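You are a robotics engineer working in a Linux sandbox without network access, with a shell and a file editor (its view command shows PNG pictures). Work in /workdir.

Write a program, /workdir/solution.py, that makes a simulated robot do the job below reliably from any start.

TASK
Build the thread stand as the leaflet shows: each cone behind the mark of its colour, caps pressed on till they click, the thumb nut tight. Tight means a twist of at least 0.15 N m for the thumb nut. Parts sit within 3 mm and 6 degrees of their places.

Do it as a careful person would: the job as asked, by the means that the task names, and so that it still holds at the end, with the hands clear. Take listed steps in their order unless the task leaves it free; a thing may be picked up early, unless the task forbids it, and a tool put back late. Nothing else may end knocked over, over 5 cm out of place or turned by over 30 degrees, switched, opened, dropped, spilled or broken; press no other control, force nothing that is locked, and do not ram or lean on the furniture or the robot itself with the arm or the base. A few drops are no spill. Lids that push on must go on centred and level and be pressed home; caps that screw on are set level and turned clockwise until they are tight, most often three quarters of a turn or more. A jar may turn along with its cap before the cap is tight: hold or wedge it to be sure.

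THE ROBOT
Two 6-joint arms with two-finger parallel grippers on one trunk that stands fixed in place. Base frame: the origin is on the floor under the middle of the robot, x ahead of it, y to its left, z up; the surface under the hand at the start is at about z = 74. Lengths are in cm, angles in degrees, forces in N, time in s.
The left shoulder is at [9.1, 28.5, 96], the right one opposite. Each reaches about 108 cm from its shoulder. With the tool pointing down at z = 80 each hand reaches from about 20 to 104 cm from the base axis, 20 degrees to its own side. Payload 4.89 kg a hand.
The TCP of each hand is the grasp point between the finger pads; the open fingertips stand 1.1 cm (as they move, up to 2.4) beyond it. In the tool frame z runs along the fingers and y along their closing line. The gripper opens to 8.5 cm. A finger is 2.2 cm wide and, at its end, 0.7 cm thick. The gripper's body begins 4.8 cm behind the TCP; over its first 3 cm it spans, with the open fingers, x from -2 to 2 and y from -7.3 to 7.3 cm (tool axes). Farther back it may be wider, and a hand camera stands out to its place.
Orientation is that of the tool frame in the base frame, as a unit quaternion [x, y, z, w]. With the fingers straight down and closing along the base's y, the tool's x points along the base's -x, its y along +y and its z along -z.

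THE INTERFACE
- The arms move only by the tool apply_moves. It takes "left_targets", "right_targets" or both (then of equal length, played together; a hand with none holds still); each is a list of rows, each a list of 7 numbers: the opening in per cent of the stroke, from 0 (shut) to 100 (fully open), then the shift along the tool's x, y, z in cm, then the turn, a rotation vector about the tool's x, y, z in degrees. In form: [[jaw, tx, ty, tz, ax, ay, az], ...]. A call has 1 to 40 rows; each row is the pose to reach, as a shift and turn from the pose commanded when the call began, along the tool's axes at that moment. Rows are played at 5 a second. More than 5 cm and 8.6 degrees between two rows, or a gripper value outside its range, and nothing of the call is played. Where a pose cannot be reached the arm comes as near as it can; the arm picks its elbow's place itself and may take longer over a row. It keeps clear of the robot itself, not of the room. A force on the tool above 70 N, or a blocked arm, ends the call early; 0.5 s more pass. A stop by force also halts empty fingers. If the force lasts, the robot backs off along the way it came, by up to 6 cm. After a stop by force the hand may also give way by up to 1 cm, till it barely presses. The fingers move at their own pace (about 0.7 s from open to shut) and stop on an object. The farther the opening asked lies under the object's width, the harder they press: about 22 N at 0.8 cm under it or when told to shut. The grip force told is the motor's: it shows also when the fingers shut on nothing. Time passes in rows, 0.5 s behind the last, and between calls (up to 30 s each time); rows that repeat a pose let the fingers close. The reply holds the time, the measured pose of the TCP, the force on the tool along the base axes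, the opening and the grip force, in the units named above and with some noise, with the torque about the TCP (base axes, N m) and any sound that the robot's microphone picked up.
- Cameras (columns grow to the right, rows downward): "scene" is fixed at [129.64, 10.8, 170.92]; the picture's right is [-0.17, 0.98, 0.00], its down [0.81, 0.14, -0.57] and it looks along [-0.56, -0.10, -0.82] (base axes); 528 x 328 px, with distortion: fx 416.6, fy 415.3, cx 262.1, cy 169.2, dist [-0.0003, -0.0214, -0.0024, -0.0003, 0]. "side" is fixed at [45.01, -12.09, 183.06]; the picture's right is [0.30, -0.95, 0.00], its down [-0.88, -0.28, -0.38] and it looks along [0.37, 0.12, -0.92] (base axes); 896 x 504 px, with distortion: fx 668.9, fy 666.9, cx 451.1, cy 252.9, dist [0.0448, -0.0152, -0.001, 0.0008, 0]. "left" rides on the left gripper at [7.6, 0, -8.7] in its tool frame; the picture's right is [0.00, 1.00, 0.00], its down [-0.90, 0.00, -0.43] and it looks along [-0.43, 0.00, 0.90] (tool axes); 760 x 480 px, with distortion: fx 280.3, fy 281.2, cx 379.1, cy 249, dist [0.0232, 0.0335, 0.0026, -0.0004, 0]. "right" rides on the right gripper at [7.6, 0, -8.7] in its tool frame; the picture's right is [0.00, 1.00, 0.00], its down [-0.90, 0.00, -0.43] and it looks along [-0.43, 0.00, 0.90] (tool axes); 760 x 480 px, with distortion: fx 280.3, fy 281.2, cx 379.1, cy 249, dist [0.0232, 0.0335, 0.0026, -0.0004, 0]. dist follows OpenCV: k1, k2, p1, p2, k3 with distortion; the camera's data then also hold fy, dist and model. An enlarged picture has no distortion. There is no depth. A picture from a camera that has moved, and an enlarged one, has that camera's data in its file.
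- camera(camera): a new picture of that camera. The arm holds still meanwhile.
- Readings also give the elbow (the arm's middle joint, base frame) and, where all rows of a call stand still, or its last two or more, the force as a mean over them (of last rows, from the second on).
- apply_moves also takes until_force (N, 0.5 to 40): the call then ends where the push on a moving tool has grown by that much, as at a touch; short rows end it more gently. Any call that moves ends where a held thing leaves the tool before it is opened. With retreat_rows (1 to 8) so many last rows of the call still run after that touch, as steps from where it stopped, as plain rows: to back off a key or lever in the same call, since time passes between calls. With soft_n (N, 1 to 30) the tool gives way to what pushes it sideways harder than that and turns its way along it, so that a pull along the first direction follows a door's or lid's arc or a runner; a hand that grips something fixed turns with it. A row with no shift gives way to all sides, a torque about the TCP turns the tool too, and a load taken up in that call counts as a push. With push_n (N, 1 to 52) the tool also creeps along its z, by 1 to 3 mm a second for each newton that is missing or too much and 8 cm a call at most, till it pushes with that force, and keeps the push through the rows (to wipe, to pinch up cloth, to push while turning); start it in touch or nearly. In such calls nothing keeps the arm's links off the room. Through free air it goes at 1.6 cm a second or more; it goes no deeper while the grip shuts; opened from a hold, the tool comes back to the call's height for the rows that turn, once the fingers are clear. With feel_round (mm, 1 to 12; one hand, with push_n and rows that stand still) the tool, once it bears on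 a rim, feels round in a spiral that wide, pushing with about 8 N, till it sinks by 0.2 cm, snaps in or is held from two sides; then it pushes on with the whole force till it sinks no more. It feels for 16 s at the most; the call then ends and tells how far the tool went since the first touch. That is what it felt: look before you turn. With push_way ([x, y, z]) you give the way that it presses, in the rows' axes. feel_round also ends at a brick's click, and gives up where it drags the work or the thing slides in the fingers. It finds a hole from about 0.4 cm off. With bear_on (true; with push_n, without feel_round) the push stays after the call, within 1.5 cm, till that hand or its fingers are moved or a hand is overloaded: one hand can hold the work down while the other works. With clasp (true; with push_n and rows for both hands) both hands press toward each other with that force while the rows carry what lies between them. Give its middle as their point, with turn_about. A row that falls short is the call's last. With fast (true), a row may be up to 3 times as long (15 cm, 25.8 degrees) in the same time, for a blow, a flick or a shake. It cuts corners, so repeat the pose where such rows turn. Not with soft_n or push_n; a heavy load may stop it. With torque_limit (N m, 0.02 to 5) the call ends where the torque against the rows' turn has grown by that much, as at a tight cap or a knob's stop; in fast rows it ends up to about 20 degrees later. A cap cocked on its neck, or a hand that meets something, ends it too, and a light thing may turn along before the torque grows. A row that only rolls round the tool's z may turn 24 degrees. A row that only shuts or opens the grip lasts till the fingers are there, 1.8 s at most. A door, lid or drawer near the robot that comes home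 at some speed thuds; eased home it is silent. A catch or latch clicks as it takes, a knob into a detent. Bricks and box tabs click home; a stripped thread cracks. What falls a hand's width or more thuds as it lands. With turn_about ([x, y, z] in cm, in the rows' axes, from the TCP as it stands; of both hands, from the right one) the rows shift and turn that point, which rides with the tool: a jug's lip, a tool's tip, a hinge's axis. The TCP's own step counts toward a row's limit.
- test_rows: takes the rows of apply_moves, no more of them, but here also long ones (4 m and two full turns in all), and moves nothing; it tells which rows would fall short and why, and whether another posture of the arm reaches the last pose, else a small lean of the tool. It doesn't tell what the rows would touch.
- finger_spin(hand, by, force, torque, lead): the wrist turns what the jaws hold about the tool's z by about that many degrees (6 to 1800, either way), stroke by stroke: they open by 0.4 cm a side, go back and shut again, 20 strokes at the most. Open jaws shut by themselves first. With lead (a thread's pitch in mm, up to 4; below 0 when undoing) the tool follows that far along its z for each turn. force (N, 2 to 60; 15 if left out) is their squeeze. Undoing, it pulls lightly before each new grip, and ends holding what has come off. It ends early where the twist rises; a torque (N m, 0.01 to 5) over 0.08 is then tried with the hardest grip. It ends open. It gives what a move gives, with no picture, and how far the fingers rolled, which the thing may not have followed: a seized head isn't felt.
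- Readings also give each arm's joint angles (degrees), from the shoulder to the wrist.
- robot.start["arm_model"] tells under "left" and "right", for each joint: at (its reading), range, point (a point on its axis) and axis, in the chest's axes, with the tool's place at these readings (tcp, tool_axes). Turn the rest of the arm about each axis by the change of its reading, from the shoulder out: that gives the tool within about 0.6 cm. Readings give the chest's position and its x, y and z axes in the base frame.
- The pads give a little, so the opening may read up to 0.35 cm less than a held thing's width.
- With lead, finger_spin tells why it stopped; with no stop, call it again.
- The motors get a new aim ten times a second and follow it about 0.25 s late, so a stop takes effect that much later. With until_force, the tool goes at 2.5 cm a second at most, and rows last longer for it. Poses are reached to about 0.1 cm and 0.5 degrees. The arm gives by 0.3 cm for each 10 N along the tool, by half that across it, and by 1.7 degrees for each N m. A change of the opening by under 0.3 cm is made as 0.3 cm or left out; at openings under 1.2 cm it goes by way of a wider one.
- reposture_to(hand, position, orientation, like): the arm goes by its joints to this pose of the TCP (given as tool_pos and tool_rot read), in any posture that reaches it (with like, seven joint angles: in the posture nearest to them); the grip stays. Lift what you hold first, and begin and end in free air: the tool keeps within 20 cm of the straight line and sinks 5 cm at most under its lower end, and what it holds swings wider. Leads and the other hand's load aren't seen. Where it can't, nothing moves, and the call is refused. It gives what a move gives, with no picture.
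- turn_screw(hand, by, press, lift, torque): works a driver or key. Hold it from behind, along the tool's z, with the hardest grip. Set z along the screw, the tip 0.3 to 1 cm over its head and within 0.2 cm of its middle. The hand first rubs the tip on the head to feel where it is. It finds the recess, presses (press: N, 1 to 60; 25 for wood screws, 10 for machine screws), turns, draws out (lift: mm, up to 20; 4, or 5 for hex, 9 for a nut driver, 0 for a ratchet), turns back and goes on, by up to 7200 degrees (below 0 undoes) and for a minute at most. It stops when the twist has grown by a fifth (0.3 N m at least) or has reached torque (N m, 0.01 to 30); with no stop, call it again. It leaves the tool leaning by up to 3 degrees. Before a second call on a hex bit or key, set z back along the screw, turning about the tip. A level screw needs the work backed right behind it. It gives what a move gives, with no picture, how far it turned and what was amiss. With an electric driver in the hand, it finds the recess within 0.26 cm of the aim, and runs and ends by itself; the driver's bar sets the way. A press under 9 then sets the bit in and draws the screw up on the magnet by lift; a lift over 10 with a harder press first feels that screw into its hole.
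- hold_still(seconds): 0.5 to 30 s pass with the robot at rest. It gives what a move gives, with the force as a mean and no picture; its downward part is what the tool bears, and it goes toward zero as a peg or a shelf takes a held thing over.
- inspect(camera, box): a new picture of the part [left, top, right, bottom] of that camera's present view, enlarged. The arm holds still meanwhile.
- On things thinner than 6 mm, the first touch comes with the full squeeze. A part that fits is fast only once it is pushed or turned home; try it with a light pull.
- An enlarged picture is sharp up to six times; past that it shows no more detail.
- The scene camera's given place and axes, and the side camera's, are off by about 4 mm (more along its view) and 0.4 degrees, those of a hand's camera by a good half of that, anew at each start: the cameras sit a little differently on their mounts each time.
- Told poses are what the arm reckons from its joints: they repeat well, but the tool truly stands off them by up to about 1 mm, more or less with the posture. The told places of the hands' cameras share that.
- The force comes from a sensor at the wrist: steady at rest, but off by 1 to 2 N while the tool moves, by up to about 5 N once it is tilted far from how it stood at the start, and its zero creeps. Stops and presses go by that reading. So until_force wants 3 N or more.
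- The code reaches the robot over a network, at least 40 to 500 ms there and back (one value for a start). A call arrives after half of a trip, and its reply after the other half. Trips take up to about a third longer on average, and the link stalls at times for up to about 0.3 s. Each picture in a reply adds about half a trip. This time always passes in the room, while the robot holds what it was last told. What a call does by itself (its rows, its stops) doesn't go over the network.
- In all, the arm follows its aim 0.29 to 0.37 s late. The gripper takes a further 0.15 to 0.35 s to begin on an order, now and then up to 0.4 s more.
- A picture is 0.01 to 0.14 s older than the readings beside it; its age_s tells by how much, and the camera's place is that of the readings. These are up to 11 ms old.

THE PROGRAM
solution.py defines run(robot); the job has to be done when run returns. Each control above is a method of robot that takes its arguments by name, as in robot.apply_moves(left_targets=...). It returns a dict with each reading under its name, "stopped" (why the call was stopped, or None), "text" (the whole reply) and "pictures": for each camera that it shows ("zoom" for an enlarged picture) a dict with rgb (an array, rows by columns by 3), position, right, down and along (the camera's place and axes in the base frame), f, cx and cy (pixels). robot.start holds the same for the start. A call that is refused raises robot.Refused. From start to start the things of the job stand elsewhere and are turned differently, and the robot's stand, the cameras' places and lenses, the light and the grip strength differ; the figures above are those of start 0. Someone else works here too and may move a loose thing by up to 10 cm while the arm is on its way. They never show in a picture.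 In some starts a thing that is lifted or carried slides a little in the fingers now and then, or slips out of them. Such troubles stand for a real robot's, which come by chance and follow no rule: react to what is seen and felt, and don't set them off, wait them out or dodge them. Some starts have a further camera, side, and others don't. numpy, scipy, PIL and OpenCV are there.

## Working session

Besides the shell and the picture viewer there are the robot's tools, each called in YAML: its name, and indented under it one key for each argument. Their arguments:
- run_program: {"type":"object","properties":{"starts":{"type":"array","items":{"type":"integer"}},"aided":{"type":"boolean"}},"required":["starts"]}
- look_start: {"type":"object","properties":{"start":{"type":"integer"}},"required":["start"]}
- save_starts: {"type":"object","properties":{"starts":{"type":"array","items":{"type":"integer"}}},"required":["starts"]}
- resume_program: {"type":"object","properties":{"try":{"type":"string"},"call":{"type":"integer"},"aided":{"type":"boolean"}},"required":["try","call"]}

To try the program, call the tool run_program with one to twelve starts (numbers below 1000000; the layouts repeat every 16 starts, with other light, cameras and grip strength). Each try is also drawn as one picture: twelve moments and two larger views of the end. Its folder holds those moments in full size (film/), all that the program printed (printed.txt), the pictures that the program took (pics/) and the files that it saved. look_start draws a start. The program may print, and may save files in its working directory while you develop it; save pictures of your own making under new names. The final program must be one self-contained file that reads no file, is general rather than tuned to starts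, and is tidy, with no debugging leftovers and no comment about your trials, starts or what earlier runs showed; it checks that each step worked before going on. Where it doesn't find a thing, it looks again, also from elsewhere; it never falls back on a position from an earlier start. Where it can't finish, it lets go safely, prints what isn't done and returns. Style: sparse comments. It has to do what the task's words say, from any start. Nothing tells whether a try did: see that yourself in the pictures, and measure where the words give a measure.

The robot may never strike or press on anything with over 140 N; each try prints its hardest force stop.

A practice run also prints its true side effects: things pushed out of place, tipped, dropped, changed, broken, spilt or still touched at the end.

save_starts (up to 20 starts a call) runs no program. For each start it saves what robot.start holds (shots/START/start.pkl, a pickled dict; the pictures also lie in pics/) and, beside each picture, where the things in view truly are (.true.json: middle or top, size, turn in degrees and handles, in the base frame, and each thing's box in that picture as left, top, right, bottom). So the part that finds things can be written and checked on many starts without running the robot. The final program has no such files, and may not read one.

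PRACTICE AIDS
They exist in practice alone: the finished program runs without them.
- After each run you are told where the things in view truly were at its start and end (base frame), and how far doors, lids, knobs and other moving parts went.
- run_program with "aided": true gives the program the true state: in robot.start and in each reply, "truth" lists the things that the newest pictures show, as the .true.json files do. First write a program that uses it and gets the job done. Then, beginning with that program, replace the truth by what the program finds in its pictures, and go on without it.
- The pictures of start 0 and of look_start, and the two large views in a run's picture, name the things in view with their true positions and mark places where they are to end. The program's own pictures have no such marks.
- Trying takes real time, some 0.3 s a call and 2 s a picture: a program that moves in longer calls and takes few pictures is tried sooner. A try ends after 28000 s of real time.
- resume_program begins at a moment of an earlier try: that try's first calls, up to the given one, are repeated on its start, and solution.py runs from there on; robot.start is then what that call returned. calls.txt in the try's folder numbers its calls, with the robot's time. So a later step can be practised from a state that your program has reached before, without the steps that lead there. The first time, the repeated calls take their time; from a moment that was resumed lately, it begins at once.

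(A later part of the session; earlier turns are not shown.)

```bash
cd /workdir && sed -n 1,520p solution.py
```

```text
"""Builds the overlocker thread stand: cups, holders, cones, caps, mast, thread guide, thumb nut.

The hands work leaning forward with their cameras on top: that reaches the stand, and the
camera then looks down the axis of the part in the fingers. Lengths in cm, angles in degrees.
"""
import contextlib
import functools
import itertools

import cv2
import numpy as np
from scipy.spatial.transform import Rotation

UP = np.array([0.0, 0.0, 1.0])
TABLE = 74.0
TABLE_FRONT = 60.0
FLOOR = TABLE + 0.4
DECK = TABLE + 1.5
PIN_TOP = TABLE + 10.1
SOCKET_TOP = TABLE + 4.5
CLEAR = PIN_TOP + 2.5
PIN_PLACES = (11.7, 3.9, -3.9, -11.7)
SOCKET_BEHIND = 6.0
LANE = -6.6
STUD_TOP = DECK + 19.7
SEATS = {"cup": DECK, "holder": DECK + 0.4, "cone": DECK + 0.4, "cap": DECK + 7.4,
         "mast": DECK, "guide": DECK + 17.0, "nut": DECK + 18.4}
BORE = 0.33
MARGINS = (0.1, -0.1)
TIGHT = 0.2
STROKE = 8.5
LEAN = 40.0
TINTS = {"cup": ((-0.03, 0.05), (-0.24, 0.15), (-0.15, 9)), "holder": ((-0.04, 0.04), (-0.22, 0.18), (-0.9, 0.3)),
         "cap": ((-0.06, 0.05), (-0.27, 0.2), (-9, -0.25)), "nut": ((0.09, 9), (-9, -0.22), (-9, 9)),
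         "yellow": ((0.13, 9), (-9, -0.45), (-9, 9)), "red": ((-9, -0.2), (-9, -0.3), (-9, 9)),
         "green": ((0.26, 9), (-0.35, 0.3), (-9, 9)), "blue": ((-9, 0.0), (0.42, 9), (-9, 9))}
HUES = {"red": 355.0, "yellow": 48.0, "green": 132.0, "blue": 222.0}


class Setback(Exception):
    """A step went wrong in a way that another attempt may mend."""


class GiveUp(Exception):
    """The job cannot go on."""


def unit(v):
    return v / (np.linalg.norm(v, axis=-1, keepdims=True) + 1e-12)


def rotation(degrees):
    return Rotation.from_rotvec(degrees, degrees=True).as_matrix()


def yawed(degrees):
    return rotation([0.0, 0.0, degrees])


def wrap(degrees):
    return (degrees + 180.0) % 360.0 - 180.0


def at(xy, z):
    return np.array([xy[0], xy[1], z], float)


def apart(a, b):
    return float(np.hypot(a[0] - b[0], a[1] - b[1]))


# ---------------------------------------------------------------- pictures

class View:
    """A picture with its camera; mount is the camera's measured offset from its told place."""

    def __init__(self, picture, mount=(0.0,) * 6):
        told = np.column_stack([picture["right"], picture["down"], picture["along"]])
        self.axes = told @ rotation(mount[3:])
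        self.eye = np.array(picture["position"]) + told @ mount[:3]
        self.focal = np.array([picture["f"], picture.get("fy", picture["f"])])
        self.centre = np.array([picture["cx"], picture["cy"]])
        self.dist = picture.get("dist", np.zeros(5))
        self.rgb = cv2.GaussianBlur(np.float32(picture["rgb"]), (0, 0), 0.8)
        self.log = np.log(self.rgb + 20.0)
        self.gradients = {}

    def pixels(self, points):
        local = (np.asarray(points) - self.eye) @ self.axes
        x, y = np.moveaxis(local[..., :2] / np.maximum(local[..., 2:], 0.1), -1, 0)
        k1, k2, p1, p2 = self.dist[:4]
        r2 = np.minimum(x * x + y * y, 4.0)
        gain = 1 + k1 * r2 + k2 * r2 * r2
        u = x * gain + 2 * p1 * x * y + p2 * (r2 + 2 * x * x)
        v = y * gain + 2 * p2 * x * y + p1 * (r2 + 2 * y * y)
        return np.stack([u, v], -1) * self.focal + self.centre

    def scale(self, point):
        """Pixels per cm at a point."""
        return self.focal[0] / max((point - self.eye) @ self.axes[:, 2], 1.0)

    def shows(self, points):
        uv = self.pixels(points)
        return np.all((uv > 2) & (uv < np.array(self.rgb.shape[1::-1]) - 3), -1)

    def covered(self, bodies):
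        """The pixels that some convex bodies cover, each given by its corners."""
        image = np.zeros(self.rgb.shape[:2], np.uint8)
        for corners in bodies:
            cv2.fillConvexPoly(image, cv2.convexHull(np.int32(np.rint(self.pixels(corners)))), 1)
        return image > 0

    def sample(self, image, uv):
        return cv2.remap(image, np.float32(uv), None, cv2.INTER_LINEAR, borderMode=cv2.BORDER_REPLICATE)

    def slopes(self, blur):
        if blur not in self.gradients:
            smooth = cv2.GaussianBlur(self.log, (0, 0), blur)
            self.gradients[blur] = [cv2.Sobel(smooth, cv2.CV_32F, *order) / 8 for order in ((1, 0), (0, 1))]
        return self.gradients[blur]

    def colour(self, points):
        return np.median(self.sample(self.rgb, self.pixels(points)[None])[0], 0)


def ring(radius, height=0.0, count=48, sign=0):
    """Outline rows: point, direction, and the sign of the step in brightness towards its left (0: any)."""
    a = np.arange(count) * 2 * np.pi / count
    zero = np.zeros(count)
    return np.column_stack([radius * np.cos(a), radius * np.sin(a), zero + height,
                            -np.sin(a), np.cos(a), zero, zero + sign])


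def line(start, end, count=12, sign=0):
    start, end = np.array(start, float), np.array(end, float)
    points = start + np.outer((np.arange(count) + 0.5) / count, end - start)
    return np.column_stack([points, np.tile(unit(end - start), (count, 1)), np.full(count, sign)])


def square(half, height=0.0, count=10, sign=0):
    corners = [(half, -half, height), (half, half, height), (-half, half, height), (-half, -half, height)]
    return np.vstack([line(corners[k - 1], corners[k], count, sign) for k in range(4)])


def placed(outline, origin, axes=np.eye(3)):
    return np.column_stack([outline[:, :3] @ axes.T + origin, outline[:, 3:6] @ axes.T, outline[:, 6]])


def edge_profiles(view, outline, reach):
    """Strength of the picture's edges across each outline point, from -reach to reach pixels."""
    uv = view.pixels(outline[:, :3])
    along = unit(view.pixels(outline[:, :3] + 0.01 * outline[:, 3:6]) - uv)
    normal = np.column_stack([along[:, 1], -along[:, 0]])
    steps = np.arange(-reach - 1, reach + 2)
    across = uv[:, None] + steps[None, :, None] * normal[:, None]
    values = sum(view.sample(view.log, across + k * along[:, None]) for k in (-1.5, 0, 1.5)) / 3
    change = (values[:, 2:] - values[:, :-2]) / 2
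    sign = outline[:, 6:7]
    strength = np.where(sign == 0, np.sqrt(np.mean(change ** 2, 2)), np.maximum(sign * change.mean(2), 0))
    return strength * view.shows(outline[:, :3])[:, None], normal


def fit_outline(view, outline_of, start, spread, reaches=(8, 5, 3, 3)):
    """Fits the parameters of an outline to the picture's edges; also gives the share of it that was found."""
    start, spread = np.array(start, float), np.array(spread, float)
    x = start.copy()
    for reach in reaches:
        outline = outline_of(x)
        strength, normal = edge_profiles(view, outline, reach + 1)
        steps = np.arange(-reach, reach + 1)
        peak = 1 + np.argmax(strength[:, 1:-1] * np.exp(-0.5 * (steps / reach) ** 2), 1)
        before, top, after = (strength[np.arange(len(peak)), peak + k] for k in (-1, 0, 1))
        offset = steps[peak - 1] + np.clip((after - before) / (2 * (2 * top - before - after) + 1e-9), -0.5, 0.5)
        trust = top ** 2 / (top ** 2 + 0.02 ** 2) * (top >= np.maximum(before, after))
        uv = view.pixels(outline[:, :3])
        slopes = np.column_stack([np.sum((view.pixels(outline_of(x + 0.01 * d)[:, :3]) - uv) * normal, 1) * 100
                                  for d in np.diag(spread)])
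        step = np.zeros(len(x))
        for width in np.geomspace(reach, 0.3 + 0.15 * reach, 6):
            weight = trust / (1 + ((offset - slopes @ step) / width) ** 2) ** 2 / 4
            step = np.linalg.solve(slopes.T @ (weight[:, None] * slopes) + np.eye(len(x)),
                                   slopes.T @ (weight * offset) - (x - start) / spread)
        x += step * spread
    matched = np.sum((np.abs(offset - slopes @ step) < 1.5) & (trust > 0.2))
    return x, float(matched / max(np.sum(view.shows(outline[:, :3])), 0.5 * len(outline)))


def edge_scores(view, outline, origins, axes, blur=1.2):
    """For each of many poses, how well it lays the outline on the picture's edges."""
    turned = np.swapaxes(axes, -1, -2)
    points = origins[:, None] + outline[:, :3] @ turned
    uv = view.pixels(points)
    along = unit(view.pixels(points + 0.01 * outline[:, 3:6] @ turned) - uv)
    right, down = (view.sample(slope, uv) for slope in view.slopes(blur))
    change = right * along[..., 1:] - down * along[..., :1]
    sign = outline[:, 6]
    strength = np.where(sign == 0, np.sqrt(np.mean(change ** 2, 2)), np.maximum(sign * change.mean(2), 0))
    return np.sum(strength / (strength + 0.05 / blur), 1)


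def grid(*spans):
    """All combinations of values, each kind given as (half range, step)."""
    ticks = [np.arange(-round(half / step), round(half / step) + 1) * step for half, step in spans]
    return np.stack(np.meshgrid(*ticks, indexing="ij"), -1).reshape(-1, len(spans))


class Plan:
    """A picture's edges as seen from above, on level planes between two corners."""

    def __init__(self, view, low, high, pitch):
        self.view, self.pitch, self.fields = view, pitch, {}
        self.cells = np.stack(np.meshgrid(*[np.arange(low[k], high[k], pitch) for k in (0, 1)], indexing="ij"), -1)

    def field(self, height):
        """Cosine and sine of twice the edges' direction, weighted by their strength."""
        if height not in self.fields:
            points = np.dstack([self.cells, np.full(self.cells.shape[:2], height)])
            flat = self.view.sample(self.view.log, self.view.pixels(points))
            flat = cv2.GaussianBlur(flat, (0, 0), 0.5)
            gx, gy = (cv2.Sobel(flat, cv2.CV_32F, *order) / 8 for order in ((0, 1), (1, 0)))
            xx, yy, xy = (gx * gx).mean(2), (gy * gy).mean(2), (gx * gy).mean(2)
            strength = np.sqrt(xx + yy) + 1e-6
            weight = np.float32(self.view.shows(points) / (strength * (strength + 0.02)))
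            self.fields[height] = [cv2.GaussianBlur(part * weight, (0, 0), 0.6) for part in (yy - xx, -2 * xy)]
        return self.fields[height]

    def votes(self, outline, height):
        """For each cell, how well the outline about it lies on the edges, from -1 to 1."""
        index = np.rint(outline[:, :2] / self.pitch).astype(int)
        half = np.abs(index).max(0)
        angle = 2 * np.arctan2(outline[:, 4], outline[:, 3])
        total = 0.0
        for field, wave in zip(self.field(height), (np.cos, np.sin)):
            kernel = np.zeros(2 * half + 1, np.float32)
            np.add.at(kernel, tuple((index + half).T), wave(angle) / len(angle))
            total = total + cv2.filter2D(field, -1, kernel, borderType=cv2.BORDER_CONSTANT)
        return total

    def search(self, outline, height, yaws):
        """The best vote for a flat outline, with its place and turn."""
        results = []
        for yaw in yaws:
            votes = self.votes(placed(outline, np.zeros(3), yawed(yaw)), height)
            results.append((votes.max(), self.cells.reshape(-1, 2)[votes.argmax()], yaw))
        return max(results, key=lambda result: result[0])


# ---------------------------------------------------------------- round parts

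class Shape:
    """A turned part: its outer profile and further visible rings, as (radius, height), and how it is gripped."""

    def __init__(self, profile, rings, marks, underside, grip_height, width, opening, swivel=12.0):
        self.profile = np.array(profile)
        self.rings, self.marks, self.underside = rings, marks, [(radius, 0.0) for radius in underside]
        self.radius, self.height = self.profile.max(0)
        self.columns = profile[:1] + [((r0 + r1) / 2 + 0.1, h1) for (r0, _), (r1, h1) in zip(profile, profile[1:])]
        self.middle = UP * self.height / 2
        self.tipping = np.degrees(np.arctan2(self.profile[0, 0], self.height / 2))
        self.tilts = (0, 20, 40, 135, 160, 180) + ((65, 80, 95, 113) if self.tipping < 70.0 else ())
        self.pivot = UP * min(grip_height + 0.7, self.height)
        self.grip_height, self.width, self.opening, self.swivel = grip_height, width, opening, swivel

    def radius_at(self, height):
        return np.interp(height, self.profile[:, 1], self.profile[:, 0], left=0.0, right=0.0)

    def depth(self, axes):
        """How far the turned part reaches below its middle."""
        return np.max(self.profile[:, 0] * np.hypot(*axes[:2, 2]) - (self.profile[:, 1] - self.height / 2) * axes[2, 2])

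    def outline(self, origin, axes, eye):
        """The edges that can be seen from an eye, in the part's own frame."""
        eye = (eye - origin) @ axes
        rings = self.rings + (self.underside if eye[2] < 0 else [])
        rows = [ring(radius, height, int(26 + 16 * radius)) for radius, height in rings]
        for (r0, h0), (r1, h1) in zip(self.profile, self.profile[1:]):
            cosine = (r0 + (r1 - r0) * (eye[2] - h0) / (h1 - h0)) / (np.hypot(*eye[:2]) + 1e-9)
            if h1 - h0 > 1.0 and abs(cosine) < 0.9:
                for a in np.arctan2(eye[1], eye[0]) + np.arccos(cosine) * np.array([1, -1]):
                    ends = [(r * np.cos(a), r * np.sin(a), h) for r, h in ((r0, h0), (r1, h1))]
                    rows.append(line(*ends, int(4 * (h1 - h0))))
        rows = np.vstack(rows)
        rays = rows[:, None, :3] + np.geomspace(0.15, 8.0, 16)[:, None] * unit(eye - rows[:, :3])[:, None]
        off_axis = np.hypot(rays[..., 0], rays[..., 1])
        hidden = np.any((off_axis > BORE) & (off_axis < self.radius_at(rays[..., 2]) - 0.005), 1)
        inside = (rows[:, 2] > 0) & (np.hypot(rows[:, 0], rows[:, 1]) < self.radius_at(rows[:, 2]) - 1.0)
        return rows[~hidden | inside]


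SHAPES = {
    "cup": Shape([(2.87, 0.0), (2.87, 1.4)], [(2.87, 0.0), (2.87, 1.4), (2.58, 1.4), (BORE, 0.4)],
                 [(2.87, 1.4), (2.58, 1.4), (BORE, 0.4)], [], 0.25, 5.7, 6.9),
    "holder": Shape([(1.5, 0.0), (1.17, 3.0)], [(1.5, 0.0), (1.17, 3.0), (BORE, 3.0), (BORE, 0.0)],
                    [(1.5, 0.0), (1.17, 3.0), (BORE, 3.0)], [], 1.5, 2.6, 3.5),
    "cone": Shape([(2.38, 0.0), (1.97, 6.0), (1.07, 6.01), (1.07, 7.0)],
                  [(2.38, 0.0), (1.97, 6.0), (1.07, 7.0), (0.73, 7.0)],
                  [(1.97, 6.0), (1.07, 7.0), (0.73, 7.0)], [1.75], 3.6, 4.2, 5.8),
    "cap": Shape([(1.6, 0.0), (1.6, 0.25), (0.9, 0.5), (0.9, 1.85), (0.8, 2.0)], [(1.6, 0.25), (0.82, 2.0)],
                 [(1.6, 0.25), (0.82, 2.0)], [1.6, BORE], 0.65, 1.8, 3.4),
    "nut": Shape([(0.8, 0.0), (0.8, 0.49), (1.39, 0.5), (1.39, 1.6)],
                 [(0.8, 0.0), (1.39, 0.5), (1.39, 1.6), (BORE, 1.6)],
                 [(1.39, 1.6), (BORE, 1.6)], [BORE], 0.35, 2.8, 4.2, swivel=0.0),
}


class Part:
    def __init__(self, kind, origin, axes=np.eye(3), colour=None):
        self.kind, self.origin, self.axes, self.colour = kind, origin, axes, colour

    def middle(self):
        return self.origin + self.axes @ SHAPES[self.kind].middle

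    def bottom(self):
        return self.middle()[2] - SHAPES[self.kind].depth(self.axes)

    def columns(self):
        """Upright columns (x, y, radius, top) that cover the part."""
        shape, axis = SHAPES[self.kind], self.axes[:, 2]
        rings = [(radius, *(self.origin + height * axis)) for radius, height in shape.columns]
        return [(x, y, radius, z + radius * np.hypot(*axis[:2])) for radius, x, y, z in rings]


def silhouette(view, part):
    rings = [placed(ring(*row), part.origin, part.axes)[:, :3] for row in SHAPES[part.kind].profile]
    return view.covered(np.vstack(pair) for pair in zip(rings, rings[1:]))


def collar_up(view, part):
    """Whether a nut stands upside down."""
    collar = placed(ring(0.8, 1.6), part.origin)
    return part.kind == "nut" and np.median(edge_profiles(view, collar, 7)[0].max(1)) > 0.04


def hue_and_saturation(rgb):
    hue, saturation, _ = cv2.cvtColor(np.float32(rgb).reshape(1, 1, 3) / 255, cv2.COLOR_RGB2HSV)[0, 0]
    return hue, saturation


def colour_name(rgb):
    hue, saturation = hue_and_saturation(rgb)
    name = min(HUES, key=lambda name: abs(wrap(hue - HUES[name])))
    return name if saturation > 0.25 else None


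def fit_part(view, kind, origin, spread=(0.3, 0.3, 0.1)):
    outline = SHAPES[kind].outline(origin, np.eye(3), view.eye)
    reaches = (8, 5, 3, 2) if view.scale(origin) > 30.0 else (5, 3, 2)
    return fit_outline(view, lambda x: placed(outline, x), origin, spread, reaches)


def looks_like(view, kind, origin):
    """Whether the colours at this place suit the kind of part."""
    def shade(radius, height):
        return view.colour(origin + ring(radius, height, 16)[:, :3])

    shape = SHAPES[kind]
    ground = shade(shape.radius + 0.6, 0.0).mean()
    if kind == "cone":
        return colour_name(shade(1.5, 6.0)) is not None and shade(0.9, 7.0).min() > shade(1.5, 6.0).min()
    height = 0.4 if kind == "cup" else shape.height
    face, middle = shade({"cup": 1.2, "cap": 0.55}.get(kind, 0.8), height), shade(0.1, height)
    hole = middle.mean() < 0.88 * face.mean()
    hue, saturation = hue_and_saturation(face)
    if kind == "nut":
        return hole and saturation > 0.2 and 20 < hue < 75
    if kind == "cup":
        return hole and saturation < 0.3 and face.mean() > 0.8 * ground
    if kind == "holder":
        return hole and saturation < 0.25 and max(shade(1.35, 1.2).mean(), 0.75 * face.mean()) < ground
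    return not hole and shade(1.3, 0.35).mean() < 0.75 * ground


def find_parts(view, low, high):
    """The round parts that stand upright between two corners on the table."""
    plan = Plan(view, low, high, 0.1)
    candidates = []
    for kind, shape in SHAPES.items():
        votes = np.mean([plan.votes(ring(radius, count=180), FLOOR - 0.1 + height)
                         for radius, height in shape.marks], 0)
        peaks = (votes == cv2.dilate(votes, np.ones((15, 15)))) & (votes > 0.42)
        for xy, vote in zip(plan.cells[peaks], votes[peaks]):
            origin, found = fit_part(view, kind, at(xy, FLOOR - 0.1))
            if vote + found > (0.88 if kind == "holder" else 1.0) and looks_like(view, kind, origin):
                candidates.append((vote + found + 0.1 * shape.height, kind, origin))
    parts, covered = [], np.zeros(view.rgb.shape[:2], np.float32)
    for _, kind, origin in sorted(candidates, key=lambda c: -c[0]):
        if view.sample(covered, view.pixels([[origin + SHAPES[kind].middle]])).item() < 0.5:
            colour = colour_name(view.colour(origin + ring(1.5, 6.0)[:, :3])) if kind == "cone" else None
            parts.append(Part(kind, origin, colour=colour))
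            covered[silhouette(view, parts[-1])] = 1.0
    return parts


def tinted(view, name, cast):
    """Which pixels have about the colour of a part, by their greenness, blueness and brightness."""
    red, green, blue = np.moveaxis(view.log - cast, 2, 0)
    bright = view.log.mean(2)
    measures = np.dstack([green - (red + blue) / 2, blue - red, bright - np.median(bright)])
    low, high = np.transpose(TINTS[name])
    return np.all((low < measures) & (measures < high), 2)


def tinted_spots(view, mask, radius, low, high):
    """The places between two corners where the mask is densest over a part's width."""
    cells = Plan(view, low, high, 0.2).cells
    points = np.dstack([cells, np.full(cells.shape[:2], FLOOR + radius / 2)])
    flat = view.sample(np.float32(mask), view.pixels(points)) * view.shows(points)
    share = cv2.GaussianBlur(flat, (0, 0), 2.5 * radius)
    peaks = (share == cv2.dilate(share, np.ones((11, 11)))) & (share > 0.3)
    return points[peaks][np.argsort(-share[peaks])]


def fit_tumbled(view, mask, part):
    """Fits a round part that may lie any way; gives the weight of its edges, a mark out of 1, and the part."""
    shape, scale = SHAPES[part.kind], view.scale(part.middle())
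    ways = np.linalg.svd(unit(part.middle() - view.eye)[None])[2]

    def pose(x):
        axes = part.axes @ rotation([x[3], x[4], 0.0])
        return part.middle() + x[:3] @ ways - axes @ shape.middle, axes

    for reach in np.geomspace(min(0.3 * scale, 14.0) + 1.0, 2.5, 4).astype(int):
        outline = shape.outline(part.origin, part.axes, view.eye)
        x, found = fit_outline(view, lambda x: placed(outline, *pose(x)), np.zeros(5),
                               [0.5, 0.3, 0.3, 5.0, 5.0], (reach, reach))
        part = Part(part.kind, *pose(x), part.colour)
    distance = cv2.distanceTransform(np.uint8(~silhouette(view, part)), cv2.DIST_L2, 3) / scale
    inside, around = (mask[zone].sum() / (zone.sum() + 1) for zone in (distance == 0, np.abs(distance - 0.3) < 0.2))
    match = min(inside / 0.6, 1.0) * max(1.0 - 2.0 * around, 0.1) * (part.bottom() > TABLE - 0.7)
    return len(outline) * max(found - 0.35, 0.0) * match, found * match, part


def likely_poses(view, kind, colour, spot, ground):
    """The ways that a round part seen at about this spot may lie."""
    shape, guesses = SHAPES[kind], []
    shifts = shape.radius * grid((0.56, 0.08), (0.56, 0.08), (0, 1))
    blur = round(0.035 * shape.radius * view.scale(spot) + 0.4, 1)
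    for tilt in shape.tilts:
        for azimuth in np.arange(0.0, 360.0, 15.0 if 25 < tilt < 155 else 45.0 if tilt % 180 else 360.0):
            axes = yawed(azimuth) @ rotation([0.0, tilt, 0.0])
            middle = spot + (ground + shape.depth(axes) - spot[2]) * (view.eye - spot) / (view.eye - spot)[2]
            origins = middle + shifts - axes @ shape.middle
            outline = shape.outline(middle - axes @ shape.middle, axes, view.eye)
            scores = edge_scores(view, outline, origins, axes, blur)
            guesses.append((scores.max() / len(outline) ** 0.7, Part(kind, origins[scores.argmax()], axes, colour)))
    return [part for _, part in sorted(guesses, key=lambda guess: -guess[0])[:12]]


# ---------------------------------------------------------------- stand, mast and guide

def path(corners, height=0.0, density=4.0, sign=0):
    points = [at(corner, height) for corner in corners]
    return np.vstack([line(a, b, max(4, int(density * apart(a, b))), sign) for a, b in zip(points, points[1:])])


def mirrored(half):
    """An outline that is the same on both sides of its x axis."""
    return np.vstack([half, half * [1, -1, 1, -1, 1, 1, 1]])


# The stand's origin is on its deck in the middle of the pins, x points away from the marks.
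MARKS = np.vstack([path([(-4.15, y - 1.95), (-3.2, y - 1.95), (-3.2, y + 1.95), (-4.15, y + 1.95)], 0.0, 8)
                   for y in PIN_PLACES])
STAND = np.vstack([MARKS, mirrored(path([(-3.5, 15.5), (6.5, 15.5)], -0.2, 3))])
REAR = np.vstack([mirrored(path([(2.0, 15.5), (7.5, 15.5), (7.5, 2.0)], -0.1, 2)),
                  placed(square(1.2, SOCKET_TOP - DECK, 5), [SOCKET_BEHIND, 0.0, 0.0])])
SOCKET = np.vstack([square(1.2), square(0.62, sign=-1)])

# The guide's origin is under the middle of its hub, x points away from its bar.
HUB = np.vstack([square(1.1, 1.4), square(0.42, 1.4, 6, -1)])
BAR = mirrored(path([(-1.3, 0.7), (-5.3, 0.7), (-5.3, 13.0), (-6.7, 13.0), (-6.7, 0.0)], 1.2, 2))
DOTS = np.vstack([placed(ring(0.45, 1.2, 10), [-6.0, y, 0.0]) for y in PIN_PLACES])
GUIDE = np.vstack([HUB, BAR, DOTS])
GUIDE_MIDDLE = np.vstack([HUB, mirrored(path([(-1.3, 0.7), (-5.3, 0.7), (-5.3, 2.5)], 1.2, 5))])
GUIDE_NECK = np.vstack([square(1.08, 1.4), square(0.42, 1.4, 8), line((-0.42, -0.4, 0.0), (-0.42, 0.4, 0.0), 16),
                        mirrored(path([(-1.3, 0.7), (-5.0, 0.7)], 1.25, 6))])

# The top of the standing mast, bare and with the guide on it; the origin is the top of the stud.
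STUD = np.vstack([ring(0.22, 0.0, 24), ring(0.3, -0.08, 24)])
TENON = np.vstack([STUD, square(0.4, -1.3), square(0.58, -2.7)])
CROWN = np.vstack([STUD, square(0.42, -1.3), square(1.08, -1.3, 16)])

# The lying mast's origin is the middle of its foot, x points to its stud.
MAST = mirrored(np.vstack([path([(0.0, 0.6), (17.0, 0.6)], 0.6, 2), path([(0.0, 0.0), (0.0, 0.6)], 0.6, 14),
                           path([(17.0, 0.6), (17.0, 0.4), (18.4, 0.4), (18.4, 0.0)], 0.4, 8),
                           path([(18.5, 0.25), (19.6, 0.25)], 0.0, 8)]))

# Held, the mast's z points to its stud and its x to the camera.
MAST_FACE = mirrored(np.vstack([line((0.6, 0.6, 1.3), (0.6, 0.6, 10.5), 24), line((0.6, 0.6, 0.1), (0.6, 0.6, 1.3), 12),
                                line((0.6, 0.0, 0.0), (0.6, 0.5, 0.0), 10), line((0.6, 0.6, 15.0), (0.6, 0.6, 17.0), 8),
                                line((0.6, 0.0, 17.0), (0.6, 0.55, 17.0), 8)]))
MAST_BLANK = np.vstack([line((0.6, -0.35, z), (0.6, 0.35, z), 8) for z in np.arange(0.4, 3.5, 0.1)])


class Frame:
    """A part that is not round: its edges as seen in the hand, and how it is gripped."""

    def __init__(self, edges, pivot, width, opening):
        self.edges, self.pivot, self.width, self.opening, self.swivel = edges, np.array(pivot), width, opening, 9.0

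    def outline(self, *_):
        return self.edges


GRIPS = dict(SHAPES, mast=Frame(MAST_FACE, (0.25, 0.0, 0.0), 1.2, 2.1),
             guide=Frame(GUIDE_NECK, (0.0, 0.0, 1.0), 2.2, 3.6))


def slid_mast(view, arm):
    """The held mast, shifted along its length to where its shoulder shows as the first edge across its smooth face."""
    held, heights = arm.held, np.arange(11.0, 17.8, 0.05)
    face = np.stack(np.broadcast_arrays(0.6, np.linspace(-0.3, 0.3, 5), heights[:, None]), -1)
    points = arm.point(held.origin) + face @ (arm.axes @ held.axes).T
    shade = view.sample(view.log, view.pixels(points)).mean((1, 2))
    edges = np.abs(shade[4:] - 2 * shade[2:-2] + shade[:-4])
    first = np.argmax(edges > 0.13)
    slide = 17.0 - heights[2 + first + edges[first:first + 8].argmax()]
    if edges.max() <= 0.13 or abs(slide) < 0.12:
        return held
    return Part(held.kind, held.origin - slide * held.axes[:, 2], held.axes)
```

```bash
cd /workdir && sed -n 520,1010p solution.py
```

```text
    return Part(held.kind, held.origin - slide * held.axes[:, 2], held.axes)


def fit_held(view, arm, margin=None):
    """Fits how a part sits between the pads: it can slide along them and swivel about the closing line.

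    Such a slide is believed only if it fits better by the margin; without a margin, the pose is just refined.
    """
    held, grip, mast = arm.held, GRIPS[arm.held.kind], arm.held.kind == "mast"
    axes = arm.axes @ held.axes
    gripped = grip.pivot + mast * UP * ((corner(arm.gap) - held.origin) @ held.axes[:, 2])
    pivot = arm.point(held.origin) + axes @ gripped
    ways = np.array([np.cross(arm.axes[:, 1], axes[:, 2]), arm.axes[:, 1], axes[:, 2]])

    def pose(x):
        turned = rotation(x[..., 3:] @ ways) @ axes
        return pivot + x[..., :3] @ ways - turned @ gripped, turned

    def visible(x):
        outline = grip.outline(*pose(x), view.eye)
        return outline[~arm.covers(view.eye, placed(outline, *pose(x))[:, :3])]

    def fit(guesses, spread):
        blur = 0.025 * view.scale(pivot) + 0.3
        scores = edge_scores(view, visible(np.zeros(6)), *pose(guesses), blur)
        if mast:
            scores -= edge_scores(view, MAST_BLANK, *pose(guesses), blur)
        start = guesses[scores.argmax()]
        outline = visible(start)
        return fit_outline(view, lambda x: placed(outline, *pose(x)), start, spread, (3, 2) if mast else (8, 5, 3, 2))

    none, across, along = (0, 1), (0.1, 0.05), (0.7, 0.05)
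    if margin is None:
        fits = [fit(grid(none, (0.1, 0.02), none, none, (1.5, 0.05), none), [0.02, 0.05, 0.02, 0.2, 0.1, 0.2])]
    elif mast:
        fits = [fit(grid(none, across, none, none, none, none), [0.02, 0.05, 0.05, 0.2, 0.1, 0.2]),
                fit(grid(none, across, none, none, (grip.swivel, 0.25), none), [0.02, 0.05, 0.05, 0.2, 0.3, 0.2])]
    else:
        fits = [fit(grid(along, across, none, none, none, none), [0.2, 0.05, 0.05, 0.3, 0.5, 0.3]),
                fit(grid(along, across, (0.4, 0.2), none, (grip.swivel, 3.0), none) - [0, 0, 0.2, 0, 0, 0],
                    [0.2, 0.05, 0.2, 0.3, 0.3 + 0.2 * grip.swivel, 0.3])]
    x, found = fits[-1] if fits[-1][1] > fits[0][1] + (margin or 0.0) else fits[0]
    return arm.local(Part(held.kind, *pose(x), held.colour)), found


def fit_level(view, outline, origin, yaw, spread=(0.3, 0.3, 0.05, 1.0), reaches=(6, 4, 3, 2)):
    x, found = fit_outline(view, lambda x: placed(outline, x[:3], yawed(x[3])), np.r_[origin, yaw], spread, reaches)
    return x[:3], x[3], found


def find_level(view, outline, level, low, high, yaws, pitch=0.15):
    """Looks for a thing whose origin is at a known level; gives its place, its turn and how well it fits."""
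    height = level + np.median(outline[:, 2])
    vote, xy, yaw = Plan(view, low, high, pitch).search(outline, height, yaws)
    origin, yaw, found = fit_level(view, outline, at(xy, level), yaw)
    return origin, yaw, (vote + found) / 2


def find_pin(view, guess):
    """The top of a chamfered pin near a guess."""
    outline = np.vstack([ring(0.3, -0.1, 24), ring(0.2, 0.0, 16)])
    plan = Plan(view, guess - 1.25, guess + 1.25, 0.025)
    _, xy, _ = plan.search(np.vstack([ring(0.3), ring(0.2)]), guess[2] - 0.05, [0.0])
    return fit_outline(view, lambda x: placed(outline, x), at(xy, guess[2]), [0.05, 0.05, 0.01], (3, 2, 2))


def find_near(view, outline, guess, yaw, spans, spread):
    """Looks for a thing of known turn around a guess; gives its place, its turn and the share of it that was found."""
    shifts = grid(*spans)
    blur = 0.4 * spans[0][1] * view.scale(guess) + 0.6
    scores = edge_scores(view, placed(outline, np.zeros(3), yawed(yaw)), guess + shifts, np.eye(3), blur)
    return fit_level(view, outline, guess + shifts[scores.argmax()], yaw, spread)


def find_stud(outline, yaw, view, guess):
    top, _, found = find_near(view, outline, guess, yaw, ((1.2, 0.03), (1.2, 0.03), (0, 1)), (0.05, 0.05, 0.02, 0.5))
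    return top, found


def sits(view, kind, seat, within):
    """Whether the picture shows a round part in its seat, or no more than so much above it."""
    outline = SHAPES[kind].outline(seat, np.eye(3), view.eye)
    origin, _, found = find_near(view, outline, seat + 0.4 * UP, 0.0, ((0.5, 0.05), (0.5, 0.05), (0.8, 0.1)),
                                 (0.1, 0.1, 0.2, 0.01))
    return found > 0.3 and origin[2] < seat[2] + within


# ---------------------------------------------------------------- arms

def attitude(heading, lean):
    """Tool axes with the camera on the side of the heading and the fingers leaning that way."""
    return yawed(heading) @ rotation([0.0, -lean, 0.0]) @ np.diag([1.0, -1.0, -1.0])


def angles(axes):
    heading = np.degrees(np.arctan2(axes[0, 1], -axes[1, 1]))
    return heading, np.degrees(np.arctan2(axes[:, 2] @ yawed(heading)[:, 0], -axes[2, 2]))


def fingertip(gap):
    """How far the fingertips stand beyond the TCP."""
    return np.sqrt(5.715 ** 2 - (gap / 2 - 0.6) ** 2) - 3.298


def corner(gap, lean=LEAN):
    """The pads' lowest corner in the tool frame."""
    return np.array([-1.1 * np.sign(lean), 0.0, fingertip(gap)])


def pad_outline(gap):
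    tip, rows = fingertip(gap), []
    for side in (1, -1):
        face = gap / 2 + 0.04
        inner, outer = side * (face + 0.14), side * (face + 0.65)
        rows += [line((1.1, inner, tip - 3.6), (1.1, inner, tip - 0.7), 16, -side),
                 line((1.1, outer, tip - 3.6), (1.1, outer, tip - 1.5), 12, side),
                 line((1.1, inner, tip - 3.75), (1.1, outer, tip - 3.75), 16, side),
                 line((1.0, inner, tip - 0.23), (1.0, outer, tip - 0.23), 12),
                 line((0.5, side * face, tip), (-0.5, side * face, tip), 8),
                 line((-1.1, side * face, tip - 3.4), (-1.1, side * face, tip - 0.8), 16)]
    return np.vstack(rows)


def hand_balls(gap):
    """Balls (x, y, z, radius) in the tool frame that cover the hand."""
    tip, half = fingertip(gap), gap / 2
    shut = 1 - gap / STROKE
    knuckle = (half + 2.5, tip - 5.1)
    links = [((half + 0.35, tip - 0.3), (half + 0.35, tip - 3.5), 0.75, 0.4),
             ((half + 0.9, tip - 1.7), (half + 1.1, tip - 4.0), 0.4, 0.55),
             ((half + 0.9, tip - 4.3), knuckle, 0.8, 0.65),
             (knuckle, (6.2 - 0.7 * shut, -8.7 + 2.35 * shut), 0.8, 0.65),
             ((half + 0.75, tip - 4.45), (1.3, -7.75), 1.35, 0.65)]
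    balls = [(x * wide, side * y, z, radius) for start, end, wide, radius in links
             for y, z in np.linspace(start, end, 6) for x in (-1, 0, 1) for side in (-1, 1)]
    balls += [(0, y, -8.2, 2.2) for y in (-2, 0, 2)] + [(0, 0, z, 4.3) for z in np.arange(-11.5, -27, -3)]
    return np.array(balls + [(8.3, 0, -10.2, 2.6)])


class Arm:
    def __init__(self, robot, side):
        self.robot, self.side = robot, side
        self.outward = 1 if side == "left" else -1
        start = robot.start
        self.root = np.array(start["chest position"]) + start["arm_model"][side]["point"][0]
        self.read(start)
        self.opening = STROKE
        self.mount, self.cast = np.zeros(6), np.zeros(3)
        self.held, self.route = None, []
        self.heard = ""
        picture = start["pictures"][side]
        self.lens = dict(picture, position=(picture["position"] - self.pos) @ self.axes,
                         **{name: picture[name] @ self.axes for name in ("right", "down", "along")})

    def read(self, reply):
        self.reply = reply
        self.pos = np.array(reply[self.side + "_tool_pos"], float)
        self.axes = Rotation.from_quat(reply[self.side + "_tool_rot"]).as_matrix()
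        self.gap = reply[self.side + "_finger_gap"]
        self.force = np.array(reply.get(self.side + "_mean force", reply[self.side + "_ft_force"]))

    def twist(self, spot):
        """The torque on the resting tool about the upright through a spot, in N m."""
        self.read(self.robot.hold_still(seconds=0.5))
        return self.reply[self.side + "_wrist_torque"][2] + np.cross(self.pos - spot, self.force)[2] / 100.0

    def holds(self):
        return self.held is not None and self.gap > GRIPS[self.held.kind].width - 0.6

    def level(self):
        """The height of the held part's underside."""
        return self.point(self.held.origin)[2]

    def point(self, local):
        return self.pos + self.axes @ local

    def local(self, part):
        return Part(part.kind, (part.origin - self.pos) @ self.axes, self.axes.T @ part.axes, part.colour)

    def covers(self, eye, points):
        """Which points the pads hide from an eye."""
        rays = points[:, None] + np.linspace(0.0, 5.0, 26)[:, None] * unit(eye - points)[:, None]
        x, y, z = np.moveaxis((rays - self.pos) @ self.axes, -1, 0)
        abreast = np.abs(np.abs(y) - self.gap / 2 - 0.7) < 0.65
        return np.any((np.abs(x) < 1.1) & abreast & (z < fingertip(self.gap)), 1)

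    def hides(self, eye, points):
        """Whether the fingers hide any of some far points from an eye."""
        balls = hand_balls(self.gap)[:-7]
        centres = self.pos + balls[:, :3] @ self.axes.T - eye
        return np.any(np.linalg.norm(np.cross(centres[:, None], unit(points - eye)), axis=2) < 0.6 * balls[:, 3:])

    def reaches(self, pos, axes):
        """Whether the pose is in reach, with the wrist wound the way that it always is in this job."""
        bearing, stretch, roll = self.posture(pos, axes)
        return stretch > 1.2 and roll > 3.0 and 3.0 < self.outward * (self.wound(pos, axes) - bearing) < 300.0

    def wrist(self, pos, axes):
        """The arm's bearing, the middle of its wrist, and the end of its forearm."""
        middle = pos - 24.2 * axes[:, 2]
        x, y, _ = middle - self.root
        bearing = np.degrees(np.arctan2(y, x) + self.outward * np.arcsin(min(1.0, 13.4 / np.hypot(x, y))))
        return bearing, middle, middle - 10.0 * unit(np.cross(axes[:, 2], yawed(bearing)[:, 1]))

    def posture(self, pos, axes):
        """The arm's bearing, the room left to its full stretch, and the room left to its last joint's stop."""
        bearing, middle, end = self.wrist(pos, axes)
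        x, y, _ = (end - middle) @ axes
        ahead, _, up = (end - self.root) @ yawed(bearing)
        return bearing, 81.7 - np.hypot(ahead, up), (self.outward * np.degrees(np.arctan2(y, x)) + 210.0) % 360.0 - 35.0

    def wrist_balls(self, pos, axes):
        bearing, middle, end = self.wrist(pos, axes)
        side = self.outward * yawed(bearing)[:, 1]
        return np.array([[*middle, 6.0]] + [[*(end + step * side), 7.5] for step in (0.0, 7.0, 14.0)])

    def wound(self, pos, axes):
        """The heading, counted the way round that the wrist can turn."""
        bearing = self.posture(pos, axes)[0]
        return bearing + self.outward * ((self.outward * (angles(axes)[0] - bearing) + 30.0) % 360.0 - 30.0)

    def leg(self, start, end, pace):
        (pos0, axes0), (pos1, axes1) = start, end
        first = np.array([self.wound(pos0, axes0), angles(axes0)[1]])
        last = np.array([self.wound(pos1, axes1), angles(axes1)[1]])
        twist0, twist1 = (Rotation.from_matrix(attitude(*a).T @ axes).as_rotvec(degrees=True)
                          for a, axes in ((first, axes0), (last, axes1)))
        turn = np.linalg.norm(last - first) + np.linalg.norm(twist1 - twist0)
        count = int(max(np.linalg.norm(pos1 - pos0) / pace, turn / 8.0)) + 1
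        return [(pos0 + t * (pos1 - pos0),
                 attitude(*(first + t * (last - first))) @ rotation(twist0 + t * (twist1 - twist0)))
                for t in np.arange(1, count + 1) / count]

    def send(self, rows, **options):
        rows = [[100.0 * gap / STROKE] + [float(v) for v in row] for gap, *row in rows]
        self.read(self.robot.apply_moves(**{self.side + "_targets": rows}, **options))
        self.heard += " ".join(line for line in self.reply["text"].splitlines() if line.startswith("heard"))
        return self.reply["stopped"]

    def row(self, pos, axes, origin):
        turn = Rotation.from_matrix(origin[1].T @ axes).as_rotvec(degrees=True)
        return [self.opening, *((pos - origin[0]) @ origin[1]), *turn]

    def follow(self, *stations, pace=4.0, **options):
        """Moves through poses (position, axes); tells why it stopped short, if it did."""
        origin = (self.pos, self.axes)
        path = [pose for start, end in zip((origin,) + stations, stations) for pose in self.leg(start, end, pace)]
        while path:
            rows = list(itertools.takewhile(lambda row: np.linalg.norm(row[4:]) < 170,
                                            (self.row(*pose, origin) for pose in path[:39])))
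            origin, path = path[len(rows) - 1], path[len(rows):]
            stopped = self.send(rows + rows[-1:], **options)
            if stopped:
                return stopped
        return None

    def askew(self, axes):
        return np.degrees(Rotation.from_matrix(self.axes.T @ axes).magnitude())

    def detour(self, start, end):
        """Stations nearer to the shoulder, if a wide turn between two poses would pass out of reach."""
        poses = self.leg(start, end, np.inf)
        spare = min(self.posture(*pose)[1] for pose in poses)
        if len(poses) < 6 or spare > 0.5:
            return []
        back = (3.0 - 1.2 * spare) * unit(at((start[0] + end[0]) / 2 - self.root, 0.0))
        return [(start[0] - back, start[1]), (end[0] - back, end[1])]

    def move(self, *stations, pace=4.0):
        stations = tuple(pose for start, end in zip(((self.pos, self.axes),) + stations, stations)
                         for pose in self.detour(start, end) + [end])
        for _ in range(2):
            stopped = self.follow(*stations, pace=pace)
            if stopped:
                raise Setback(f"the {self.side} arm was stopped: {stopped}")
            if np.linalg.norm(self.pos - stations[-1][0]) < 0.6 and self.askew(stations[-1][1]) < 3.0:
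                return
            stations = stations[-1:]
        raise Setback(f"the {self.side} arm did not get to its place")

    def convey(self, pos, axes):
        """Moves with the held part, and keeps the station in mind for the way back."""
        self.move((pos, axes), pace=3.0)
        self.route.append((pos, axes))

    def swing(self, spot, degrees):
        """Turns the hand about the upright through a spot."""
        turns = [yawed(turn) for turn in np.linspace(0.0, degrees, int(abs(degrees) / 7.5) + 2)[1:]]
        rows = [self.row(spot + turn @ (self.pos - spot), turn @ self.axes, (self.pos, self.axes)) for turn in turns]
        self.send(rows, torque_limit=0.6)

    def settle(self, local, goal, axes, within=0.058):
        """Brings a point that rides with the tool as exactly over a goal as the arm's 1 mm steps allow."""
        for _ in range(5):
            askew = self.askew(axes) > 0.55
            miss = np.abs(self.point(local) - goal)
            if not askew and miss[:2].max() < within and miss[2] < 0.25:
                break
            aim = axes if askew else self.axes
            self.move((goal - aim @ local, aim), pace=2.0)

    def probe(self, shift, force, pace=0.5):
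        """A straight move that ends at a touch; tells whether it did. It leaves the arm no aim to spring on to."""
        goal = self.pos + shift
        touched = self.follow((goal, self.axes), pace=pace, until_force=force) is not None
        if not touched and 0.17 < (goal - self.pos) @ unit(shift) < 0.6:
            self.nudge(self.pos - goal)
        return touched

    def nudge(self, shift):
        """Shifts the aim, whether or not the tool can follow."""
        return self.send([[self.opening, *(shift @ self.axes * min(k / 3, 1.0)), 0, 0, 0] for k in range(1, 6)])

    def grip(self, gap):
        self.opening = float(np.clip(gap, 0.0, STROKE))
        self.send([[self.opening, 0, 0, 0, 0, 0, 0]] * 2)

    def take(self, part, widest=0.0):
        """Shuts the fingers on a part; tells whether they hold it."""
        grip, opening = GRIPS[part.kind], self.opening
        self.grip(grip.width - 1.0 if part.kind in SHAPES else 0.0)
        if not grip.width - 0.35 < self.gap < max(grip.width, widest) + 0.35:
            self.grip(opening)
            return False
        self.held, self.route = self.local(part), [(self.pos, self.axes)]
        self.held.origin[1] = 0.0
        return True

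    def look(self, points=None, margin=1.0):
        """A picture from the hand, enlarged around these points if there are any."""
        if points is None:
            return View(self.robot.camera(camera=self.side)["pictures"][self.side], self.mount)
        lens = View(self.lens, self.mount)
        local = (np.atleast_2d(points) - self.pos) @ self.axes
        uv = lens.pixels(local)
        size = np.array(lens.rgb.shape[1::-1], float)
        share = np.clip(np.max((np.ptp(uv, axis=0) + 2 * margin * lens.scale(local.mean(0))) / size), 1 / 6, 0.95)
        low = np.clip((uv.min(0) + uv.max(0) - share * size) / 2, 0, (1 - share) * size)
        box = [int(v) for v in np.r_[low, low + share * size]]
        return View(self.robot.inspect(camera=self.side, box=box)["pictures"]["zoom"], self.mount)

    def look_at(self, kind, origin, margin=1.0):
        return self.look(origin + UP * [[0.0], [SHAPES[kind].height]], SHAPES[kind].radius + margin)

    def calibrate(self):
        """Measures how the camera truly sits, from the open fingers in its picture."""
        pads = pad_outline(STROKE)
        view = self.look(placed(pads, self.pos, self.axes)[:, :3], 0.8)
        shifts = grid(*[(0.8, 0.08)] * 3)
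        shift = shifts[edge_scores(view, pads, self.pos + shifts, self.axes).argmax()]
        x, found = fit_outline(view, lambda x: placed(pads, self.pos + x[:3], rotation(x[3:]) @ self.axes),
                               np.r_[shift, 0, 0, 0], [0.3] * 3 + [0.15] * 3, (6, 4, 3, 2))
        if found > 0.6:
            back = rotation(-x[3:])
            eye = self.pos + back @ (view.eye - self.pos - x[:3])
            self.mount = np.r_[(eye - view.eye) @ view.axes, -x[3:] @ view.axes]
        return found > 0.6


# ---------------------------------------------------------------- the job

def room(points, columns):
    """How far each point is from the nearest of some upright columns (x, y, radius, top)."""
    x, y, radius, top = np.array(columns, float).T
    points = points[..., None, :]
    beside = np.hypot(points[..., 0] - x, points[..., 1] - y) - radius
    return np.hypot(np.maximum(beside, 0), np.maximum(points[..., 2] - top, 0)).min(-1)


def gripping(spot, heading, width, lean=LEAN):
    """The pose that has the pads' lowest corner at a spot."""
    axes = attitude(heading, lean)
    return spot - axes @ corner(width, lean), axes


def raised(pose, rise):
    return pose[0] + rise * UP, pose[1]


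def grasp(part, turn, lean):
    """The pose that grips a round part however it lies; the turn and the lean count in the part's own frame."""
    shape, axes = SHAPES[part.kind], part.axes @ attitude(turn, lean)
    tip = part.origin + (shape.grip_height + 1.15) * part.axes[:, 2] + 0.7 * axes[:, 2]
    lowest = tip[2] - np.abs(axes[2, :2]) @ [1.1, shape.width / 2 + 0.5]
    return tip - fingertip(shape.width) * axes[:, 2] + max(part.bottom() + 0.2 - lowest, 0.0) * UP, axes


def laying(held, spot, axes):
    """The pose with these axes in which a held part rests on a spot."""
    return spot + SHAPES[held.kind].depth(axes @ held.axes) * UP - axes @ held.middle(), axes


class Bench:
    """What is known of the table, and the ways of looking at it."""

    def __init__(self, robot):
        self.robot = robot
        self.arms = self.left, self.right = Arm(robot, "left"), Arm(robot, "right")
        self.origin = self.yaw = self.colours = self.stud = None
        self.loose, self.vacated, self.fallen = [], [], []
        self.stacks = [[] for _ in PIN_PLACES]
        self.uprights = [(SOCKET_BEHIND, 0.0, 1.7, SOCKET_TOP)] + [(0.0, y, 0.3, PIN_TOP) for y in PIN_PLACES]
        self.safe_height = CLEAR
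        self.homes = {}
        self.retries = 0

    def on_stand(self, x, y, z):
        return at(self.origin + yawed(self.yaw) @ [x, y, 0.0], z)

    def off_stand(self, points):
        return (points - self.origin) @ yawed(self.yaw)

    def ground(self, points):
        """The level of the deck or the table under some points."""
        x, y, _ = self.off_stand(points).T
        return np.where((np.abs(x - 1.6) < 6.2) & (np.abs(y) < 15.8), DECK, TABLE)

    def stacked(self):
        return [Part(kind, self.on_stand(0, y, SEATS[kind]))
                for y, stack in zip(PIN_PLACES, self.stacks) for kind in stack]

    def fixed_columns(self):
        return ([(*self.on_stand(x, y, 0)[:2], radius, top) for x, y, radius, top in self.uprights]
                + [column for part in self.stacked() for column in part.columns()])

    def columns(self):
        return self.fixed_columns() + [column for part in self.loose for column in part.columns()]

    def clearance(self, pose, gap, spot):
        """The room around the hand, leaving out what stands at the spot where it works."""
        balls = hand_balls(gap)
        others = [column for column in self.columns() if apart(column, spot) > 1.0]
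        return np.min(room(pose[0] + balls[:, :3] @ pose[1].T, others) - balls[:, 3])

    def approach(self, arm, kind, origin):
        """The best heading to hold a round part at this place, with a mark for it; None if there is none."""
        shape, options = SHAPES[kind], []
        for heading in np.arange(-180.0, 180.0, 4.0):
            pose = gripping(origin + shape.grip_height * UP, heading, shape.width)
            above = raised(pose, self.safe_height - origin[2])
            if arm.reaches(*pose) and arm.reaches(*above):
                bearing, stretch, _ = arm.posture(*above)
                clearance = self.clearance(pose, shape.opening, origin)
                if clearance > 0.1:
                    winding = abs(arm.wound(*pose) - bearing - (18.0 + 15.0 * self.retries) * arm.outward)
                    mark = min(clearance, 1.2) + 0.1 * min(stretch, 5.0) - 0.01 * min(winding, 130.0)
                    options.append((mark, heading))
        return max(options, default=None)

    def rise(self, arm, height=None):
        """Lifts the hand straight up till the fingers and what they hold are above a height."""
        height = height or self.safe_height
        lowest = arm.point(corner(arm.gap, angles(arm.axes)[1]))[2]
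        if arm.held:
            lowest = min(lowest, arm.level())
        if lowest < height - 0.3:
            goal = arm.pos + (height - lowest) * UP
            short = max(-arm.posture(goal, arm.axes)[1], 0.0)
            arm.move((goal - 1.5 * short * unit(at(goal - arm.root, 0.0)), arm.axes), pace=2.0)

    def park(self, arm):
        home = np.array([54.0, 48.0 * arm.outward, 104.0])
        if np.linalg.norm(arm.pos - home) > 2.0:
            self.rise(arm)
            arm.move((home, attitude(35.0 * arm.outward, 15.0)))

    def call(self, arm):
        self.park(self.right if arm is self.left else self.left)
        self.rise(arm)

    def overlook(self, arm, middle, half, turn=15.0, aside=0.0):
        """An enlarged picture of a part of the table, from well above it."""
        self.call(arm)
        arm.opening = STROKE
        eye = at(middle, max(TABLE + 20.0 + 1.1 * half[0], self.safe_height + 13.0))
        for back in np.arange(aside, 40.0, 2.0):
            axes = attitude(arm.posture(eye, attitude(0, 0))[0] + turn * arm.outward, 15.0 + back)
            pos = eye - back * at(unit((eye - arm.root)[:2]), 0) - axes @ arm.lens["position"]
            if arm.reaches(pos, axes):
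                break
        arm.move((pos, axes))
        return arm.look([at(middle, FLOOR) + [x * half[0], y * half[1], 0] for x in (-1, 1) for y in (-1, 1)], 2.0)

    def in_sight(self, arm, view, part):
        """Whether the picture shows a part whole, not hidden by the fingers or the stand."""
        shape = SHAPES[part.kind]
        points = part.origin + np.vstack([ring(*row, 6)[:, :3] for row in shape.profile])
        return view.shows(points).all() and not arm.hides(view.eye, points) and not self.behind_stand(view, part)

    def behind_stand(self, view, part):
        top = part.origin + SHAPES[part.kind].height * UP
```

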